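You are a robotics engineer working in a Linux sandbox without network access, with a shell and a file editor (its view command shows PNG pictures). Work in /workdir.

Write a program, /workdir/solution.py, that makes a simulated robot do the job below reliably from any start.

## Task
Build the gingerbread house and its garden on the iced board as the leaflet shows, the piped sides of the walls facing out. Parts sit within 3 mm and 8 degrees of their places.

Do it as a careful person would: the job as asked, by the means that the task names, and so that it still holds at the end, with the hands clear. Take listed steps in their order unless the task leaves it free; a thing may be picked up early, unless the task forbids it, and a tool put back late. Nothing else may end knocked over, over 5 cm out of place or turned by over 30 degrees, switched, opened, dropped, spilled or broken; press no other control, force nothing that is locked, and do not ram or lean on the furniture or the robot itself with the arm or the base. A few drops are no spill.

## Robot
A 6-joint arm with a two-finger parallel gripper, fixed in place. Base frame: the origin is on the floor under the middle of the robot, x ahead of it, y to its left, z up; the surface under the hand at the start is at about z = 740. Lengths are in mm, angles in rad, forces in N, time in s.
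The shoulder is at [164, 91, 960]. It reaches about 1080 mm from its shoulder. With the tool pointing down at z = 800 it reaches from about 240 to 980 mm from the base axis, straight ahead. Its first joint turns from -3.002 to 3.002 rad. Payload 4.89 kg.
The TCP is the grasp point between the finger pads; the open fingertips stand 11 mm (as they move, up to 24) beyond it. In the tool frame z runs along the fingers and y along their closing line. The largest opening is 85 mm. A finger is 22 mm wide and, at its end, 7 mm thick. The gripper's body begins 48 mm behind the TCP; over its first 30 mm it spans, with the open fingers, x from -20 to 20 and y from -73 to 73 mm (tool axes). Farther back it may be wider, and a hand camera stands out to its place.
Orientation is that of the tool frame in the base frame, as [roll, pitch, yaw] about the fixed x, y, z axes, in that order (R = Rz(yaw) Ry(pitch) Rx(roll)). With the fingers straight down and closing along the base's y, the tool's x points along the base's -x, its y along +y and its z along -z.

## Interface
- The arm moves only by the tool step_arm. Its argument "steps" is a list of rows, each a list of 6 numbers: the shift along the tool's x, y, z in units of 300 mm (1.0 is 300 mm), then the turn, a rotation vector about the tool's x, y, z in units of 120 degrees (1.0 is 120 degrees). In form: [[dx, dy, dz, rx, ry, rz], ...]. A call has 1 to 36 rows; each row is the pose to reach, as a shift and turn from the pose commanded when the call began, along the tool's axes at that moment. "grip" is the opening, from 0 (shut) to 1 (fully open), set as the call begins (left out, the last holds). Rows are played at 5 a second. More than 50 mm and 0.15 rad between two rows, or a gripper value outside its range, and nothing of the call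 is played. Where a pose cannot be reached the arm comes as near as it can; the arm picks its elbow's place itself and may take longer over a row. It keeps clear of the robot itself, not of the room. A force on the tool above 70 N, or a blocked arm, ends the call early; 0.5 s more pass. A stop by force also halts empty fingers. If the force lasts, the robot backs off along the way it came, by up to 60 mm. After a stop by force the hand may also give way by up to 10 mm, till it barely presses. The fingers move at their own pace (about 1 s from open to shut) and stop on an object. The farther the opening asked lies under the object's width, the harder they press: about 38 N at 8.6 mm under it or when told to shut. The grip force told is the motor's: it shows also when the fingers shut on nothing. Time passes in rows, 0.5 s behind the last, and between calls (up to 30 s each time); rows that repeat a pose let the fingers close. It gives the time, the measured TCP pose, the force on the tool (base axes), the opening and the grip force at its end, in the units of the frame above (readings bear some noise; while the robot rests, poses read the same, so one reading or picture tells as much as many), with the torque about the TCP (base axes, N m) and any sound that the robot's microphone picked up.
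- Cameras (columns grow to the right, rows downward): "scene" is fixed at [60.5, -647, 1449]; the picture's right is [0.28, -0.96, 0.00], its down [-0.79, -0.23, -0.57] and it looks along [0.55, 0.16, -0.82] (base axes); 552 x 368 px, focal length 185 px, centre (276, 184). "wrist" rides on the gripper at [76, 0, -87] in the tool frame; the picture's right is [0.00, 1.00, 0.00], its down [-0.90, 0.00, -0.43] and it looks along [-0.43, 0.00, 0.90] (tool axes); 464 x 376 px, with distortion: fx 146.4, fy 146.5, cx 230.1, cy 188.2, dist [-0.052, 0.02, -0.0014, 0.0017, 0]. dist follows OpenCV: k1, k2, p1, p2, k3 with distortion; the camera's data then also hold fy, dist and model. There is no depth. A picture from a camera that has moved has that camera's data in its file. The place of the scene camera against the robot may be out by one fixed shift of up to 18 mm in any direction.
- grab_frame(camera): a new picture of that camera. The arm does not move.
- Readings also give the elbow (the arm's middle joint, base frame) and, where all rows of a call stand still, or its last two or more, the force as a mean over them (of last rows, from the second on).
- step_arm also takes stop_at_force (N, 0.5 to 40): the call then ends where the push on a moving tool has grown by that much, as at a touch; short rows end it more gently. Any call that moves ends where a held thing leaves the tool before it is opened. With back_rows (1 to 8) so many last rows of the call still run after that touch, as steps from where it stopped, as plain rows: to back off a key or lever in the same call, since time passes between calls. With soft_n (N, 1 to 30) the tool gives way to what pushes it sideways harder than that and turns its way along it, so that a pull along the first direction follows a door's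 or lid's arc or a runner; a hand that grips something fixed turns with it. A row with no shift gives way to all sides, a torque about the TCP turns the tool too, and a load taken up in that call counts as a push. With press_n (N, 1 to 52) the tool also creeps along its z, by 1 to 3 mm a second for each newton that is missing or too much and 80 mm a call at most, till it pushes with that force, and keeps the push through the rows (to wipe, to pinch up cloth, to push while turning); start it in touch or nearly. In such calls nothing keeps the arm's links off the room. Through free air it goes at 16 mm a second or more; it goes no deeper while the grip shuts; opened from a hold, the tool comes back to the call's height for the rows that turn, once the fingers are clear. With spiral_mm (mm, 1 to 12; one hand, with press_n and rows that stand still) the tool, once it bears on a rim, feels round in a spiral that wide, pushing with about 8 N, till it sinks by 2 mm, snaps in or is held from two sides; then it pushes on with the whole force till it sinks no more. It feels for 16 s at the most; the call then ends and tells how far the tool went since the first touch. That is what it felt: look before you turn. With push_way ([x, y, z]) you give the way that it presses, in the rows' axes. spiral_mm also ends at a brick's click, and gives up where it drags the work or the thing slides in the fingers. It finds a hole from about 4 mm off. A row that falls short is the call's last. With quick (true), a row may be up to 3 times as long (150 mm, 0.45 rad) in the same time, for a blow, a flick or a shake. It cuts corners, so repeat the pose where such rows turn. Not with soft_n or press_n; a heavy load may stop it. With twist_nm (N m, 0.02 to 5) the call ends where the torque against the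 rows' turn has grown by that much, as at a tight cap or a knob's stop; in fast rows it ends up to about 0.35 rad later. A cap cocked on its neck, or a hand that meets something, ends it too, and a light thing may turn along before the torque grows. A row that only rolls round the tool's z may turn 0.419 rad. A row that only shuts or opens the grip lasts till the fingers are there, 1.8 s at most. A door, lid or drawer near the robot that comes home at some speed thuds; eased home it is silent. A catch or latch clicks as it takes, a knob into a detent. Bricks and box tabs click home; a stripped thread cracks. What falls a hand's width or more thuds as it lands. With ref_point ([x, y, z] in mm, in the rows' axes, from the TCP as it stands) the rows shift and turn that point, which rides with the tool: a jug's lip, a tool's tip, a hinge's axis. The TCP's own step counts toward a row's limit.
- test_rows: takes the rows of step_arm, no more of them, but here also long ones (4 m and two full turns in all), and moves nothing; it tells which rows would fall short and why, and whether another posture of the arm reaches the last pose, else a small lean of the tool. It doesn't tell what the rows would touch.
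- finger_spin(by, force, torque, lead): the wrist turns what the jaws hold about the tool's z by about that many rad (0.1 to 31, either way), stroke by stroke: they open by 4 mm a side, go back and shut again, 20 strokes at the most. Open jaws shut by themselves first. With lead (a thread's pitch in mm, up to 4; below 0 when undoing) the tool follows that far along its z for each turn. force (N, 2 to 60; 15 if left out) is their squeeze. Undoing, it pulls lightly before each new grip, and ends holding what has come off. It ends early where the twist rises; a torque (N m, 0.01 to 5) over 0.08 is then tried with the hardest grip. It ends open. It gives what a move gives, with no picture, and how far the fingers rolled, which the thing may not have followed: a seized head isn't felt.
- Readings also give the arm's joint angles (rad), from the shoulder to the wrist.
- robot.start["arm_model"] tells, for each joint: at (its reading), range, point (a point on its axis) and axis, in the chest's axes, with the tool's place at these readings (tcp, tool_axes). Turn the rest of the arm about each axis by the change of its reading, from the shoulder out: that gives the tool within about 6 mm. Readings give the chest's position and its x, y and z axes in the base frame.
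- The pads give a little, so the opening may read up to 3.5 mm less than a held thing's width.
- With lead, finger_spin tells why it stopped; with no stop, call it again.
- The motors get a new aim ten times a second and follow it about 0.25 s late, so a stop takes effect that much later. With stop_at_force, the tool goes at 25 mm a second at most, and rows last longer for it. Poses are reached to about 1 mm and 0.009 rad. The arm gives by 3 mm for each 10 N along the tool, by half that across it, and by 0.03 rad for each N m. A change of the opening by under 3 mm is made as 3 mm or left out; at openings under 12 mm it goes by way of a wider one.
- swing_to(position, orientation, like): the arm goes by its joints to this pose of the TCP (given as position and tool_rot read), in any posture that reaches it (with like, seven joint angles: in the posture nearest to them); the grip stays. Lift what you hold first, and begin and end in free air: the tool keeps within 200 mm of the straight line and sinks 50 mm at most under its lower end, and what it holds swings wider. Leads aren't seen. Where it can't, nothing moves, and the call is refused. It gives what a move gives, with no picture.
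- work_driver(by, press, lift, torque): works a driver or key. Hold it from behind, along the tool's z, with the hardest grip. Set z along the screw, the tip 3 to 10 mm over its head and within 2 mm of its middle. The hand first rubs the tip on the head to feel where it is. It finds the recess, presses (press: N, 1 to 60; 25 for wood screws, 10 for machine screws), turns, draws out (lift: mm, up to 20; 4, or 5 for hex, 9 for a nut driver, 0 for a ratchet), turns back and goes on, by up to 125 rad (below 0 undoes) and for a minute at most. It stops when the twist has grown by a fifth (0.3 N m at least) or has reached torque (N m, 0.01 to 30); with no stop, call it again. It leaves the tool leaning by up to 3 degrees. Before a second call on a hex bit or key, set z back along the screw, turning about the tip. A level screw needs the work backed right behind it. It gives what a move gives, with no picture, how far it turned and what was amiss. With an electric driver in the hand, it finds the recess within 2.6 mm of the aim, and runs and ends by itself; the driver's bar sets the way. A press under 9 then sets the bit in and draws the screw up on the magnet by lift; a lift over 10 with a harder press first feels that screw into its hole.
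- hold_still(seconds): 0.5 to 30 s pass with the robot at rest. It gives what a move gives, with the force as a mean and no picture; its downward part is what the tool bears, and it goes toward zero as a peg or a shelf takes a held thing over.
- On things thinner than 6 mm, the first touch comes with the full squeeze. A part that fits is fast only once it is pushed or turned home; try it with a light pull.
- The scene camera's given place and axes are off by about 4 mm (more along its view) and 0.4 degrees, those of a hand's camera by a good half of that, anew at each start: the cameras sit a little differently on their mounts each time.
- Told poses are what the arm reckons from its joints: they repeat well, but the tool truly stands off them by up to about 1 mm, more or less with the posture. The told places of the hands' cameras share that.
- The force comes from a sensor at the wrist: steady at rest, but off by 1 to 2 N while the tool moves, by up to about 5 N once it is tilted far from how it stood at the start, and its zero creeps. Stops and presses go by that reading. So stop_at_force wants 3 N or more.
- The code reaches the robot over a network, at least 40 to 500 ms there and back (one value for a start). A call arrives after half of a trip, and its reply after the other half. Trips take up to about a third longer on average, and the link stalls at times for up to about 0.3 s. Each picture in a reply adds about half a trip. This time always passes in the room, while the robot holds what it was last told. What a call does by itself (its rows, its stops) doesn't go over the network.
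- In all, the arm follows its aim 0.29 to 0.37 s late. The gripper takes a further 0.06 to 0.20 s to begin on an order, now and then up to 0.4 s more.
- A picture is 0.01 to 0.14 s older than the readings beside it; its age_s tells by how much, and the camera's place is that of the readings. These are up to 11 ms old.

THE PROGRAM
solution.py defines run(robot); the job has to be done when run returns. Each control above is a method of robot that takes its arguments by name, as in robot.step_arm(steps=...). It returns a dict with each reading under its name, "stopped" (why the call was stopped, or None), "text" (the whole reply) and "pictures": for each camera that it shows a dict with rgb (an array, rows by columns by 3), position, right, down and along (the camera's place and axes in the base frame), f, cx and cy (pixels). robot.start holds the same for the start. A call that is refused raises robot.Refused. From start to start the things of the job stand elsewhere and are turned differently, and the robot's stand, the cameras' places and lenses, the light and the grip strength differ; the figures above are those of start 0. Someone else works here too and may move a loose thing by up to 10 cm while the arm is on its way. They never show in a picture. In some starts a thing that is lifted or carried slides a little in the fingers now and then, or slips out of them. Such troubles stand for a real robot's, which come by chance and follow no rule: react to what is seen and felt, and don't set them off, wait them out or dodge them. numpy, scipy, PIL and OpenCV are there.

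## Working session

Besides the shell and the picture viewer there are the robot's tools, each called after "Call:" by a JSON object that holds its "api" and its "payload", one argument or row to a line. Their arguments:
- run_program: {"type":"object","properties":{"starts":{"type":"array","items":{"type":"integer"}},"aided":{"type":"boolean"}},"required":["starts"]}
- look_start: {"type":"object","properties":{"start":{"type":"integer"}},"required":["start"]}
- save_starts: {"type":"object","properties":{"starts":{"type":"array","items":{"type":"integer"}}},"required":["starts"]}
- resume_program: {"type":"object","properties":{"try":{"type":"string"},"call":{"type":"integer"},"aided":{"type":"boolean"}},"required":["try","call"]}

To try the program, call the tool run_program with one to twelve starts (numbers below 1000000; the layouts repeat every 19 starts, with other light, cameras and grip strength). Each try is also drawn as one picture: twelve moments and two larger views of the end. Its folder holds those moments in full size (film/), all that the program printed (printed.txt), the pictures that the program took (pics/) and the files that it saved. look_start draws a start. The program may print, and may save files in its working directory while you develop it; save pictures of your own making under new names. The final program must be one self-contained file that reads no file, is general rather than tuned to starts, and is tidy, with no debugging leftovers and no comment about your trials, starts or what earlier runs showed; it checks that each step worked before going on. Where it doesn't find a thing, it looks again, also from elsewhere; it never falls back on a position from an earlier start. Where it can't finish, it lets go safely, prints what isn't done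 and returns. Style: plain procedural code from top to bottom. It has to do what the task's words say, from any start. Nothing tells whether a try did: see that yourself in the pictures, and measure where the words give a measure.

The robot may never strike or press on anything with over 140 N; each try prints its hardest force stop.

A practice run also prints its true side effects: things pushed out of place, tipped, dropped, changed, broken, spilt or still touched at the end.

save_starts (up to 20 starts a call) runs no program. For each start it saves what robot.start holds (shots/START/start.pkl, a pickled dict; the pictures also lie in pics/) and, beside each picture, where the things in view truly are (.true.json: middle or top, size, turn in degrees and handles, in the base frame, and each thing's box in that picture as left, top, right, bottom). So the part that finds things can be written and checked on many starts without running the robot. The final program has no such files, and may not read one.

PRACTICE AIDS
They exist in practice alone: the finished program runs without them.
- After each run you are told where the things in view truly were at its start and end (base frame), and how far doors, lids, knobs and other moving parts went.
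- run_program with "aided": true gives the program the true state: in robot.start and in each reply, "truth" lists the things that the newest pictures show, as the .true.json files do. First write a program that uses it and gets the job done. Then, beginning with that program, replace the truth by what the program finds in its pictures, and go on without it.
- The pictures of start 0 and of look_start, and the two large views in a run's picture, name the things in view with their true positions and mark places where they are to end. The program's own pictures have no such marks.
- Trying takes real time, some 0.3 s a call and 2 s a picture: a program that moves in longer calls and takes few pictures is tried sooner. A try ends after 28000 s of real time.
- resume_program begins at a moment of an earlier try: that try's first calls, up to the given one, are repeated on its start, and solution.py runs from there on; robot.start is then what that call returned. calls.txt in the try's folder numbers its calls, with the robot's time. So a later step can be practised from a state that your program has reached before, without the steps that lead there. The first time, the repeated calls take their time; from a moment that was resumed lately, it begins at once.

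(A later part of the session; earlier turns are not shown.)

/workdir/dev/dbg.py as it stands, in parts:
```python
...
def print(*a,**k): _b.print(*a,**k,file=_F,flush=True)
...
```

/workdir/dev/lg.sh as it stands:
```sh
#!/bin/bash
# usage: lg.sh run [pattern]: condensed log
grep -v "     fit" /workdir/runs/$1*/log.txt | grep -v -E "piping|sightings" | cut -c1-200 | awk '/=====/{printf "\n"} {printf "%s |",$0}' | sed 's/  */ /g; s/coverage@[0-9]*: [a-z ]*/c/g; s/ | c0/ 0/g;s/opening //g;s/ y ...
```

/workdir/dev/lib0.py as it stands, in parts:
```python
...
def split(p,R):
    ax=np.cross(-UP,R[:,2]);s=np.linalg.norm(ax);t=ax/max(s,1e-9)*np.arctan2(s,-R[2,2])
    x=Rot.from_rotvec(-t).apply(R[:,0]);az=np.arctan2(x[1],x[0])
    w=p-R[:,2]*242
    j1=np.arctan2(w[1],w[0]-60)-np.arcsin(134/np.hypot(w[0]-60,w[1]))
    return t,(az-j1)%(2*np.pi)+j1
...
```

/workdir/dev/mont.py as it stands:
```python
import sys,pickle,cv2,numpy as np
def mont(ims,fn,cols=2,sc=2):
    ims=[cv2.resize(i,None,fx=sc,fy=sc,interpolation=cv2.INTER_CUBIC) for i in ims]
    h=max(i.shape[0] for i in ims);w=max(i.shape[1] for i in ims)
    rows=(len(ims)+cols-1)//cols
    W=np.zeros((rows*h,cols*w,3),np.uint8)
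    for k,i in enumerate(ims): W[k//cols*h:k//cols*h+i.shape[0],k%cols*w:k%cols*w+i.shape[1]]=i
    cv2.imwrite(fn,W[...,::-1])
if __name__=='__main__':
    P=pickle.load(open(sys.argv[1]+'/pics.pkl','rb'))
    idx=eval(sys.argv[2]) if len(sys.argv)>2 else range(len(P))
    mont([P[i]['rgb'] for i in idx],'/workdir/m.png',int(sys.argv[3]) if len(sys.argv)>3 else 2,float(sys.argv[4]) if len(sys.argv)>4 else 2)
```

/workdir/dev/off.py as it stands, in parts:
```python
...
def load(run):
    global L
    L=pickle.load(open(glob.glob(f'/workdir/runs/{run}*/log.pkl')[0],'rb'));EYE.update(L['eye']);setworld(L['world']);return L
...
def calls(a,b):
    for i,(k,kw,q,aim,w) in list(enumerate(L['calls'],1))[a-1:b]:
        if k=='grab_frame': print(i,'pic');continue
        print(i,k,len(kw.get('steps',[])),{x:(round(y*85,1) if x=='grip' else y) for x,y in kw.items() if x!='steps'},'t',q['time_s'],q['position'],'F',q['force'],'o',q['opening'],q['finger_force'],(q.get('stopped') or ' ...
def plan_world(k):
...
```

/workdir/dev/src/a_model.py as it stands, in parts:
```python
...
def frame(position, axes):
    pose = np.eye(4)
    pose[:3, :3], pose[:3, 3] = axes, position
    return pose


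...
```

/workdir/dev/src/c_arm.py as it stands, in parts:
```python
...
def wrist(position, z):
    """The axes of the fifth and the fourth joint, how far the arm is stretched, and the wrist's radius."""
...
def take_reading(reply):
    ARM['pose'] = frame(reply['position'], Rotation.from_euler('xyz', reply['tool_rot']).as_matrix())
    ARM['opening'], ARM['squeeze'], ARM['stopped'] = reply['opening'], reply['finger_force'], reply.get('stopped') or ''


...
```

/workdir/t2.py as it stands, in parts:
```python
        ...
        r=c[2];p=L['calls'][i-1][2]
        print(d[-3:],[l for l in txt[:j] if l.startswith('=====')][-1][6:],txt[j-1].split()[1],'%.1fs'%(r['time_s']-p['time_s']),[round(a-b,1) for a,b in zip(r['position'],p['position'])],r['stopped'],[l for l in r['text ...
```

View /workdir/m.png

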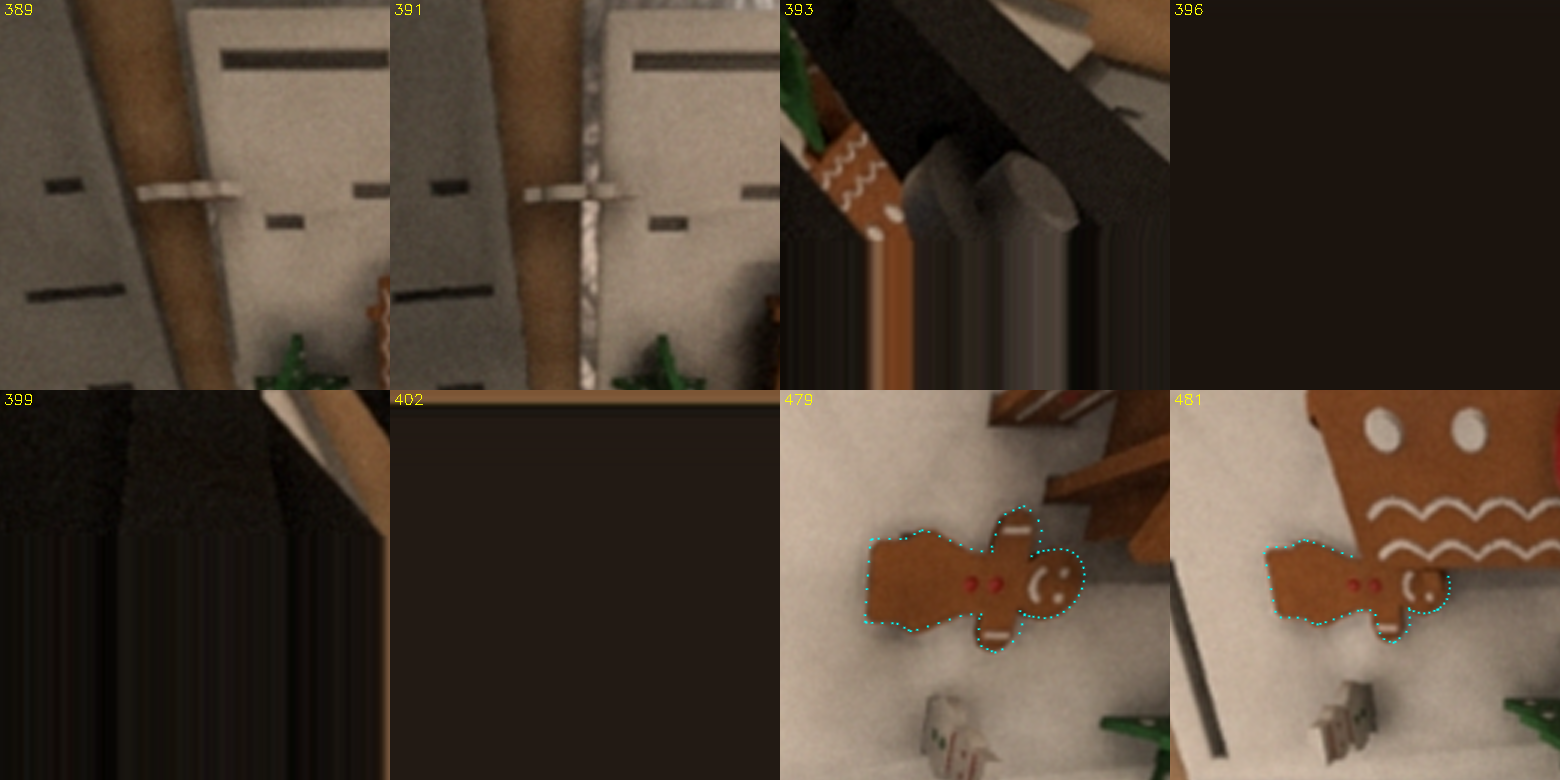

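```bash
cd /workdir && for r in 253 260 254; do echo "## $r"; grep -v -E "     fit|sightings|coverage|piping" runs/033_start$r/log.txt | sed -n '/===== lollipop/,/===== fence/p' | cut -c1-190 | sed 's/ yaw / /g;s/ tilt /\//g'; done | head -120
```

```text
## 253
===== lollipop 366
  examine@370: lollipop (256.8,-327.2,748.9 113.5/80.2) None 
  plan@370 cost 12.4 w 18 tool (261.3,-325.2,768.5 -156.5/150.0) -> (362.3,-305.8,799.2 164.9/129.8) goal (380.0,-310.6,791.0 74.9/0.0) [10]
  take@374: opening 17.2 force 35.6 
  sink@379: 0.3 xy [ 0. -0.] 
  confirm@391: unconf-loll 
  examine@411: lollipop None None 
  examine@419: lollipop (380.3,-312.8,791.0 0.0/1.9) None 
  seek@419: seek-loll cpu 4
  build@419: done [0.8 1.9] cpu 9
===== lollipop 419
  examine@423: lollipop (534.7,-31.9,749.0 -46.7/80.2) None 
  choose_plan@423: det-loll cpu 10
  plan@423 cost 21.6 w 50 tool (541.6,-18.1,762.4 145.3/180.0) -> (590.2,-58.6,776.4 156.0/180.0) goal (586.0,-73.4,763.0 -36.0/80.2) []
  ! 427 stopped in row 3: the held thing left the tool; the commanded pose is  []
  take@431: miss-loll 
  examine@435: lollipop (536.7,-29.8,748.9 -47.7/80.2) None 
  choose_plan@435: det-loll cpu 10
  plan@435 cost 21.7 w 50 tool (543.9,-16.1,762.4 144.3/180.0) -> (591.9,-56.3,776.4 126.0/180.0) goal (580.8,-67.0,763.0 -66.0/80.2) []
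  take@439: opening 48.0 force 4.5 
  ! 440 stopped in row 3: the held thing left the tool; the commanded pose is  []
   DROP-loll (543.5,-16.7,775.3 144.1/179.9)
  examine@449: lollipop (536.9,-29.4,749.0 -48.2/80.2) None 
  seek@449: seek-loll 
  choose_plan@449: det-loll cpu 8
  plan@449 cost 21.8 w 50 tool (544.2,-15.9,762.4 143.8/180.0) -> (590.2,-58.6,776.4 156.0/180.0) goal (586.0,-73.4,763.0 -36.0/80.2) []
  take@453: opening 48.0 force 4.1 
  ! 454 stopped in row 3: the held thing left the tool; the commanded pose is  []
   DROP-loll (544.8,-15.9,776.6 143.5/179.8)
  examine@463: lollipop (537.7,-28.2,749.0 -48.3/80.2) None 
  seek@463: seek-loll 
  choose_plan@463: det-loll cpu 9
  plan@463 cost 21.7 w 50 tool (545.0,-14.6,762.4 143.7/180.0) -> (591.9,-56.3,776.4 126.0/180.0) goal (580.8,-67.0,763.0 -66.0/80.2) []
  take@467: opening 48.0 force 4.5 
  ! 468 stopped in row 2: the held thing left the tool; the commanded pose is  []
   DROP-loll (544.9,-14.6,778.2 143.6/179.9)
  examine@477: lollipop (538.4,-27.2,749.0 -48.4/80.2) None 
  seek@477: seek-loll 
  choose_plan@477: det-loll cpu 8
  plan@477 cost 21.7 w 50 tool (545.7,-13.6,762.4 143.6/180.0) -> (591.9,-56.3,776.4 126.0/180.0) goal (580.8,-67.0,763.0 -66.0/80.2) []
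  take@481: opening 48.4 force 5.3 
  sink@486: 0.1 xy [-0.2 -0.1] 
  examine@492: lollipop (581.4,-69.1,762.9 -66.8/80.2) None 
  plan@492 cost 12.7 w 18 tool (576.9,-71.0,782.5 -156.8/150.0) -> (426.0,-258.6,799.2 -119.8/129.8) goal (416.8,-274.6,791.0 -29.8/0.0) [10]
  take@496: opening 17.6 force 35.7 
  sink@501: -0.1 xy [0.2 0.2] 
  build@507: done [0.8 1.8] cpu 62
===== fence 507
## 260
===== lollipop 370
  examine@374: lollipop (282.0,-370.9,748.9 106.2/80.2) None 
  plan@374 cost 12.4 w 18 tool (286.7,-369.5,768.5 -163.8/150.0) -> (361.0,-375.1,799.2 165.0/129.8) goal (378.8,-379.9,791.0 75.0/0.0) [10]
  take@378: opening 17.6 force 25.3 
  ! 380 stopped in row 7: the held thing left the tool; the commanded pose is  []
   DROP-loll (315.0,-371.8,849.9 -177.3/168.5)
  examine@389: lollipop (286.6,-311.1,748.9 42.9/80.2) None 
  seek@389: seek-loll 
  plan@389 cost 12.4 w 18 tool (289.9,-314.7,768.5 132.9/150.0) -> (365.8,-366.9,799.2 135.0/129.8) goal (378.8,-379.9,791.0 45.0/0.0) [10]
  take@393: opening 17.6 force 24.6 
  sink@399: -0.5 xy [-0.3  0.6] 
  take@409: opening 17.6 force 24.4 
  straighten@412: str 
  build@416: done [0.3 0.6] cpu 8
===== lollipop 416
  examine@420: lollipop (720.4,-23.5,749.7 85.9/108.9) None 
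  choose_plan@420: det-loll cpu 8
  plan@420 cost 15.8 w 18 tool (725.7,-18.9,770.1 -139.1/180.0) -> (627.5,-75.2,782.9 -149.5/138.8) goal (634.0,-70.1,763.0 84.7/80.2) []
  take@424: opening 17.6 force 25.1 
  sink@429: 0.6 xy [ 0.2 -0. ] 
  examine@435: lollipop (634.5,-70.7,762.9 78.2/80.2) None 
  plan@435 cost 12.5 w 18 tool (639.4,-71.7,782.5 168.2/150.0) -> (406.1,-327.2,799.2 120.1/129.8) goal (415.3,-343.2,791.0 30.1/0.0) [10]
  take@439: opening 17.6 force 24.3 
  ! 443 stopped in row 7: the held thing left the tool; the commanded pose is  []
   DROP-loll (405.0,-327.1,820.3 120.2/129.8)
  examine@452: lollipop (365.8,-309.8,748.9 74.1/80.2) None 
  seek@452: seek-loll 
  plan@452 cost 12.4 w 18 tool (370.6,-311.2,768.5 164.1/150.0) -> (398.6,-333.6,799.2 150.5/129.8) goal (414.6,-342.7,791.0 60.5/0.0) [10]
  take@456: opening 17.2 force 24.5 
  sink@462: -1.5 xy [0.1 0.3] 
  take@472: opening 17.2 force 25.0 
  straighten@475: str 
  build@479: done [0.3 0.6] cpu 18
===== fence 479
## 254
===== lollipop 524
  examine@528: lollipop (453.8,-207.9,785.0 -0.0/0.4) None 
  plan@528 cost 3.1 w 18 tool (453.8,-207.9,797.4 60.0/180.0) -> (489.4,-428.7,803.4 48.4/179.6) goal (489.5,-428.6,791.0 -11.6/0.0) [10]
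  take@532: opening 17.2 force 37.6 
  ! 534 stopped in row 12: the held thing left the tool; the commanded pose is []
   DROP-loll (489.4,-428.5,849.4 48.6/179.4)
  examine@543: lollipop (463.1,-482.5,768.9 1.7/80.2) None 
  seek@543: seek-loll 
  choose_plan@543: det-loll cpu 13
  plan@543 cost 17.8 w 18 tool (463.1,-482.5,790.9 61.7/180.0) -> (496.6,-210.9,784.9 68.2/180.0) goal (496.6,-210.9,763.0 8.2/80.2) []
  take@547: opening 17.2 force 38.0 
  sink@552: -0.3 xy [-0.1 -0.6] 
  examine@558: lollipop (497.4,-210.9,762.9 8.6/80.2) None 
  plan@558 cost 12.5 w 18 tool (498.2,-215.8,782.5 98.6/150.0) -> (488.4,-410.2,799.2 93.4/129.8) goal (489.5,-428.6,791.0 3.4/0.0) [10]
  take@562: opening 17.6 force 37.5 
  sink@567: -0.2 xy [-0.6 -0.5] 
  take@577: opening 17.2 force 37.6 
  straighten@580: str 
  build@584: done [0.  0.1] cpu 24
===== lollipop 584
  examine@588: lollipop (235.3,-572.9,748.9 87.3/80.2) None 
  plan@588 cost 12.6 w 18 tool (240.2,-573.1,768.5 177.3/150.0) -> (532.0,-445.6,799.2 78.4/129.8) goal (528.3,-463.6,791.0 -11.6/0.0) [10]
  take@592: opening 17.6 force 37.4 
  sink@597: -0.2 xy [-0.4 -0.2] 
  take@607: opening 17.6 force 37.6 
  straighten@610: str 
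  build@614: done [0.2 0.4] cpu 4
===== fence 614
```

```bash
cd /workdir && dev/lg.sh 033_start257 "chimney" 900; dev/lg.sh 033_start247 "nospiral" 900; grep -B12 -A6 "amiss" runs/033_start257/log.txt | grep -E "fence|amiss|build" | cut -c1-170|head; sed -n '/===== lollipop 366/,/build@419/p' runs/033_start253/log.txt | cut -c1-170 | sed -n '8,32p'; python - <<'E'
exec(open('/workdir/dev/off.py').read())
load('033_start253');calls(378,391)
E
```

```text
 search_base@2: board True | search_base@15: grey rack True cpu 6 | search_base@19: blue rack True cpu 5 0.65 0.65 0.65 0.65 | examine@31: roof (145.0,-575.9,754.0 -116.9/0.0) None cpu 5 0.53 0.61 0.62 0.62 | examine@39: roof (645.4,-49.2,754.0 -114.2/0.0) None cpu 7 0.76 0.76 | examine@43: lollipop (534.5,-146.6,748.9 156.7/80.2) None 0.70 0.70 | examine@47: lollipop (429.6,-361.2,748.9 -80.1/80.2) None 0.47 0.35 0.42 0.47 0.45 0.32 0.45 0.31 | examine@55: chimney (750.2,-57.3,771.5 58.6/0.0) None cpu 7 |
===== chimney 219 0.48 0.42 0.39 0.48 0.43 0.31 0.43 0.30 | examine@227: chimney (750.2,-57.4,771.5 58.5/0.0) None cpu 9 | plan@227 cost 1.1 w 22 tool (750.2,-57.4,795.8 148.5/180.0) -> (579.1,-531.8,896.3 39.2/180.0) goal (579.1,-531.8,872.0 -50.8/0.0) [15, 10, 5] 0.34 | take@229: miss-chim 0.50 0.46 0.42 0.50 0.45 0.34 0.44 0.20 | examine@237: chimney (750.4,-57.2,772.2 59.2/0.9) None cpu 9 | plan@237 cost 1.6 w 22 tool (753.2,-58.7,796.2 149.1/170.9) -> (576.4,-534.0,895.9 39.2/170.0) goal (579.1,-531.8,872.0 -50.8/0.0) [15, 10, 5] 0.11 | take@239: miss-chim 0.53 0.42 0.42 0.53 0.45 0.37 0.45 0.37 | examine@247: chimney (749.8,-57.1,771.5 -121.2/0.0) None cpu 8 | plan@247 cost 1.2 w 22 tool (749.8,-57.1,795.8 148.8/180.0) -> (579.1,-531.8,896.3 39.2/180.0) goal (579.1,-531.8,872.0 129.2/0.0) [15, 10, 5] 0.36 | take@251: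 21.6 force 8.2 | sink@256: -0.3 xy [0.3 0.1] 0.95 | build@262: do
===== wall 47 0.85 | plan@51 cost 1.7 w 6 tool (169.4,-805.6,799.6 45.2/179.9) -> (442.1,-601.9,805.4 134.8/180.0) goal (442.1,-601.9,750.0 -45.2/0.0) [10] 0.74 | take@55: 4.4 force 36.6 | search_base@58: rebase board False | sink@61: 9.9 xy [-0.2 0.4] | sink@63: -0.4 xy [0.4 0.1] | slide_in_fingers@64: 0.0 | sink@66: 9.7 xy [ 0. -0.2] | spiral@67: nospiral-wall | sink@72: -0.4 xy [ 0.1 -0.3] 0.60 0.46 0.54 0.51 0.63 0.60 0.74 0.72 0.74 0.72 0.72 0.74 | examine@83: wall (169.6,-805.8,744.1 -135.1/0.2) grey rack cpu 13 | plan@83 cost 2.0 w 6 tool (169.8,-806.0,805.5 44.9/179.8) -> (442.1,-601.9,811.4 134.8/180.0) goal (442.1,-601.9,750.0 -45.2/0.0) [10] 0.59 | take@87: 4.4 force 36.5 | search_base@90: rebase board True | sink@95: -0.1 xy [-0.2 -0.5] 0.76 | build@101: done [1.1 0.6] cpu 17 |
===== fence 462 0.65 | plan@466 cost 3.1 w 6 tool (674.4,-242.7,783.5 44.7/179.9) -> (496.1,-472.4,789.4 45.2/180.0) goal (496.1,-472.4,750.0 -134.8/0.0) [10] 0.54 | take@470: 4.4 force 36.7 | sink@475: -0.1 xy [ 0.4 -0.3] 0.66 | build@481: done [1.1 0.5] 0.47 0.54 0.57 0.59 0.59 0.61 | c1.00 0.71 0.75 0.97 0.47 | disturbed@489: none cpu 5 |The house and its garden are built. |EVENTS rebase nospiral-wall rebase str |
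  disturbed@528: amiss[18] cpu 5
===== fence 528
     fit fence [530, 532] share 0.74 d [-1.2 -0.2  0.4  0.4  0.1  0.3] (636.3,-364.2,750.0 yaw 129.5 tilt 0.2)
  coverage@532: fence 0.64 
  build@532: done [0.7 0.5] 
EVENTS miss-chim miss-chim str det-loll str str amiss[18]
     fit lollipop [368, 370] share 0.90 d [-0. -0. -0.  0. -0.  0.] (256.8,-327.2,750.1 yaw 113.6 tilt 81.8)
     fit lollipop [368, 370] share 0.88 d [-0.  0. -0.  0. -0. -0.] (256.8,-327.2,748.9 yaw 113.5 tilt 80.2)
  coverage@370: lollipop 0.72 
  examine@370: lollipop (256.8,-327.2,748.9 yaw 113.5 tilt 80.2) None 
  plan@370 cost 12.4 w 18 tool (261.3,-325.2,768.5 yaw -156.5 tilt 150.0) -> (362.3,-305.8,799.2 yaw 164.9 tilt 129.8) goal (380.0,-310.6,791.0 yaw 74.9 tilt 0.0) [10]
  coverage@372: lollipop 0.69 
  take@374: opening 17.2 force 35.6 
     fit board [377] share 0.90 d [-0.2 -0.2  0.   0.  -0.   0.2] (469.0,-362.8,740.0 yaw -134.9 tilt 0.0)
  sink@379: 0.3 xy [ 0. -0.] 
     fit board [386, 391] share 0.75 d [ 0.3  0.8  0.  -0.  -0.   0.1] (469.4,-363.5,740.0 yaw -134.8 tilt 0.0)
     fit lollipop [386, 391] share 0.12 d [-0.7 -0.   1.7  0.  -0.   0. ] (379.9,-312.2,792.7 yaw 75.2 tilt 0.0)
  confirm@391: unconf-loll 
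  sightings@401: lollipop [] 
     fit lollipop [396, 401] share 0.08 d [-0. -0.  0.  0.  0.  0.] (379.8,-310.5,791.0 yaw 75.1 tilt 0.0)
  coverage@401: lollipop 0.34 
  sightings@411: lollipop [] 
     fit lollipop [396, 401, 406, 411] share 0.00 d [ 0.  0.  0. -0.  0.  0.] (379.8,-310.5,791.0 yaw 0.0 tilt 1.3)
  coverage@411: lollipop 0.32 
  examine@411: lollipop None None 
  sightings@415: lollipop ['(380.0,-313.1,790.1 yaw 173.0 tilt 31.9)'] 
  sightings@419: lollipop ['(380.2,-312.3,791.9 yaw 9.5 tilt 50.5)'] 
     fit lollipop [417, 419] share 0.76 d [ 0.8 -0.9  1.8 -0.  -0.  -0. ] (380.3,-312.8,792.2 yaw 173.0 tilt 31.9)
  coverage@419: lollipop 0.72 
     fit lollipop [417, 419] share 0.77 d [ 0.1 -0.5 -0.2 -0.   0.   0. ] (380.3,-312.8,792.2 yaw 9.5 tilt 50.5)
  coverage@419: lollipop 0.71 
378 step_arm 7 {'stop_at_force': 5} t 732.9 [362.1, -305.9, 821.5] F [-0.7, -2.5, 1.3] o 17.2 35.3 
379 step_arm 10 {'stop_at_force': 4} t 735.5 [362.1, -305.8, 799.7] F [-0.7, -2.4, 2.0] o 17.2 35.7 stopped in row 10: the force on the tool changed b
380 step_arm 3 {'grip': 27.0} t 737.0 [362.1, -305.7, 799.7] F [-0.5, -2.5, 1.1] o 26.8 0.1 
381 step_arm 3 {} t 737.9 [356.0, -303.8, 805.3] F [-0.1, -2.7, 0.9] o 26.8 0.1 
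382 step_arm 14 {} t 738.8 [356.1, -303.8, 806.0] F [-0.5, -2.7, 0.8] o 26.8 0.1 
383 step_arm 2 {} t 739.7 [356.1, -303.9, 806.0] F [-0.3, -2.8, 0.8] o 26.8 0.0 
384 step_arm 14 {} t 740.6 [356.1, -303.9, 806.0] F [-0.5, -2.8, 0.7] o 26.8 0.1 
385 step_arm 2 {} t 741.5 [356.1, -303.9, 806.0] F [-0.4, -2.8, 0.8] o 26.8 0.0 
386 pic
387 step_arm 15 {} t 742.5 [356.1, -303.9, 806.0] F [-0.4, -2.8, 0.8] o 26.8 0.0 
388 step_arm 2 {} t 743.4 [356.1, -303.9, 806.0] F [-0.4, -2.7, 1.0] o 26.8 0.0 
389 step_arm 15 {} t 744.3 [356.1, -303.9, 806.0] F [-0.5, -2.8, 0.8] o 26.8 0.0 
390 step_arm 2 {} t 745.2 [356.1, -303.8, 806.0] F [-0.2, -2.6, 0.8] o 26.8 0.0 
391 pic
```

```bash
cd /workdir && python - <<'E'
exec(open('/workdir/dev/off.py').read())
load('033_start253')
for n in (379,381,382,383): print(n,L['calls'][n-1][2]['text'][:900].replace('\n',' | '))
for n in range(392,414):
    q=L['calls'][n-1][2]
    if 'position' in q: print(n,q['position'],q['tool_rot'],q['joint angles'])
c=L['calls'][380]; T=c[3]; print(wrist(T[:3,3],T[:3,2]))
E
```

```text
379 time_s: 735.5 | position: [362.1, -305.8, 799.7] | tool_rot: [-3.138, 0.869, 2.885] | force: [-0.7, -2.4, 2.0] | mean force: [-0.88, -2.27, 3.05] | torque: [0.3, 0.07, 0.37] | opening: 17.2 | finger_force: 35.7 | joint angles: [-1.613, 0.583, 0.0, 2.759, 3.595, 0.73, -1.239] | elbow: [57.1, -234.0, 1314.9] | joints allow a turn about the tool's z of: [4.189, -1.745] | chest position: [0.1, 0.1, 960.0] | chest axes: [[1.0, 0.0, 0.0], [0.0, 1.0, 0.0], [0.0, 0.0, 1.0]] | stopped in row 10: the force on the tool changed by as much as was asked; the commanded pose now lies on the row's line, as far along as the tool got
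381 time_s: 737.9 | position: [356.0, -303.8, 805.3] | tool_rot: [-3.138, 0.871, 2.883] | force: [-0.1, -2.7, 0.9] | torque: [0.33, 0.1, 0.38] | opening: 26.8 | finger_force: 0.1 | joint angles: [-1.637, 0.539, 0.0, 2.777, 3.543, 0.723, -1.276] | elbow: [52.9, -217.9, 1325.1] | out of reach, approached as far as the arm can: row 1 (row 1: the arm would meet the robot's body; short by 5.0 mm and 0.0 rad) | joints allow a turn about the tool's z of: [4.189, -1.745] | chest position: [0.1, 0.1, 960.0] | chest axes: [[1.0, 0.0, 0.0], [0.0, 1.0, 0.0], [0.0, 0.0, 1.0]]
382 time_s: 738.8 | position: [356.1, -303.8, 806.0] | tool_rot: [-3.138, 0.869, 2.885] | force: [-0.5, -2.7, 0.8] | torque: [0.33, 0.06, 0.4] | opening: 26.8 | finger_force: 0.1 | joint angles: [-1.637, 0.532, 0.0, 2.777, 3.536, 0.724, -1.276] | elbow: [53.0, -216.1, 1325.7] | out of reach, approached as far as the arm can: row 1 (row 1: the arm would meet the robot's body; short by 30.0 mm and 0.0 rad) | joints allow a turn about the tool's z of: [0.0, -1.745] | chest position: [0.1, 0.1, 960.0] | chest axes: [[1.0, 0.0, 0.0], [0.0, 1.0, 0.0], [0.0, 0.0, 1.0]]
383 time_s: 739.7 | position: [356.1, -303.9, 806.0] | tool_rot: [-3.138, 0.869, 2.885] | force: [-0.3, -2.8, 0.8] | torque: [0.34, 0.08, 0.4] | opening: 26.8 | finger_force: 0.0 | joint angles: [-1.637, 0.532, 0.0, 2.777, 3.536, 0.724, -1.276] | elbow: [53.0, -216.1, 1325.7] | out of reach, approached as far as the arm can: row 1 (row 1: the arm would meet the robot's body; short by 30.0 mm and 0.0 rad) | joints allow a turn about the tool's z of: [0.0, -1.745] | chest position: [0.1, 0.1, 960.0] | chest axes: [[1.0, 0.0, 0.0], [0.0, 1.0, 0.0], [0.0, 0.0, 1.0]]
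392 [356.1, -303.9, 806.0] [-3.138, 0.869, 2.885] [-1.637, 0.532, 0.0, 2.777, 3.536, 0.724, -1.276]
393 [356.1, -303.9, 806.0] [-3.138, 0.869, 2.885] [-1.637, 0.532, 0.0, 2.777, 3.536, 0.724, -1.276]
394 [356.1, -303.9, 806.0] [-3.138, 0.869, 2.885] [-1.637, 0.532, 0.0, 2.777, 3.536, 0.724, -1.276]
395 [356.1, -303.9, 806.0] [-3.138, 0.869, 2.885] [-1.637, 0.532, 0.0, 2.777, 3.536, 0.724, -1.276]
397 [356.1, -303.9, 806.0] [-3.138, 0.869, 2.885] [-1.637, 0.532, 0.0, 2.777, 3.536, 0.724, -1.276]
398 [356.1, -303.9, 806.0] [-3.138, 0.869, 2.885] [-1.637, 0.532, 0.0, 2.777, 3.536, 0.724, -1.276]
399 [356.1, -303.9, 806.0] [-3.138, 0.869, 2.885] [-1.637, 0.532, 0.0, 2.777, 3.536, 0.724, -1.276]
400 [356.1, -303.9, 806.0] [-3.138, 0.869, 2.885] [-1.637, 0.532, 0.0, 2.777, 3.536, 0.724, -1.276]
402 [356.1, -303.9, 806.0] [-3.138, 0.869, 2.885] [-1.637, 0.532, 0.0, 2.777, 3.536, 0.724, -1.276]
403 [356.1, -303.8, 806.0] [-3.138, 0.869, 2.885] [-1.637, 0.532, 0.0, 2.777, 3.536, 0.724, -1.276]
404 [356.1, -303.8, 806.0] [-3.138, 0.869, 2.885] [-1.637, 0.532, 0.0, 2.777, 3.536, 0.724, -1.276]
405 [356.1, -303.8, 806.0] [-3.138, 0.869, 2.885] [-1.637, 0.532, 0.0, 2.777, 3.536, 0.724, -1.276]
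407 [356.1, -303.9, 806.0] [-3.138, 0.869, 2.885] [-1.637, 0.532, 0.0, 2.777, 3.536, 0.724, -1.276]
408 [356.1, -303.9, 806.0] [-3.138, 0.869, 2.885] [-1.637, 0.532, 0.0, 2.777, 3.536, 0.724, -1.276]
409 [356.1, -303.9, 806.0] [-3.138, 0.869, 2.885] [-1.637, 0.532, 0.0, 2.777, 3.536, 0.724, -1.276]
410 [356.1, -303.9, 806.0] [-3.138, 0.869, 2.885] [-1.637, 0.532, 0.0, 2.777, 3.536, 0.724, -1.276]
412 [395.0, -403.0, 942.9] [3.142, 0.0, 2.362] [-1.136, 0.157, 0.0, 1.934, 2.091, 1.571, -0.354]
(array([-0.04, -0.97,  0.25]), array([ 1.  , -0.04,  0.  ]), np.float64(158.37424034035698), np.float64(285.78124382887245))
```

```bash
cd /workdir && cat > dev/t_stretch.py <<'E'
exec(open('dev/off.py').read())
ok=[];bad=[]
for f in sorted(glob.glob('runs/0[123]*/log.pkl')):
    try: LL=pickle.load(open(f,'rb'))
    except Exception: continue
    for i,c in enumerate(LL['calls'],1):
        q=c[2]
        if 'position' not in q: continue
        T=frame(q['position'],Rotation.from_euler('xyz',q['tool_rot']).as_matrix());w=wrist(T[:3,3],T[:3,2])
        if 'out of reach' in q['text']: bad.append((f[5:18],round(w[2]),round(w[3]),q['joint angles'][0],q['text'].split('out of reach')[1].split('(')[1][:45]))
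        else: ok.append((round(w[2]),round(w[3]),f[5:18]))
print(sorted(set(ok))[:12])
seen=set()
for b in bad:
    if (b[0],b[4][7:]) not in seen: print(b);seen.add((b[0],b[4][7:]))
E
python dev/t_stretch.py | cut -c1-400 | tail -22
```

```text
[(156, 286, '033_start253/'), (157, 272, '033_start260/'), (158, 261, '033_start260/'), (159, 286, '033_start253/'), (172, 300, '019_start196/'), (184, 314, '019_start196/'), (189, 300, '033_start260/'), (190, 291, '033_start260/'), (194, 300, '033_start260/'), (195, 291, '033_start260/'), (197, 300, '033_start260/'), (197, 324, '021_start209/')]
('020_start197/', 520, 627, -1.962, "row 3: the arm would meet the robot's body; s")
('022_start231/', 406, 508, -1.922, "row 3: the arm would meet the robot's body; s")
('022_start234/', 390, 493, -1.955, "row 3: the arm would meet the robot's body; s")
('022_start235/', 480, 584, -1.915, "row 4: the arm would meet the robot's body; s")
('022_start241/', 429, 532, -1.899, "row 2: the arm would meet the robot's body; s")
('033_start253/', 151, 281, -1.637, "row 1: the arm would meet the robot's body; s")
```

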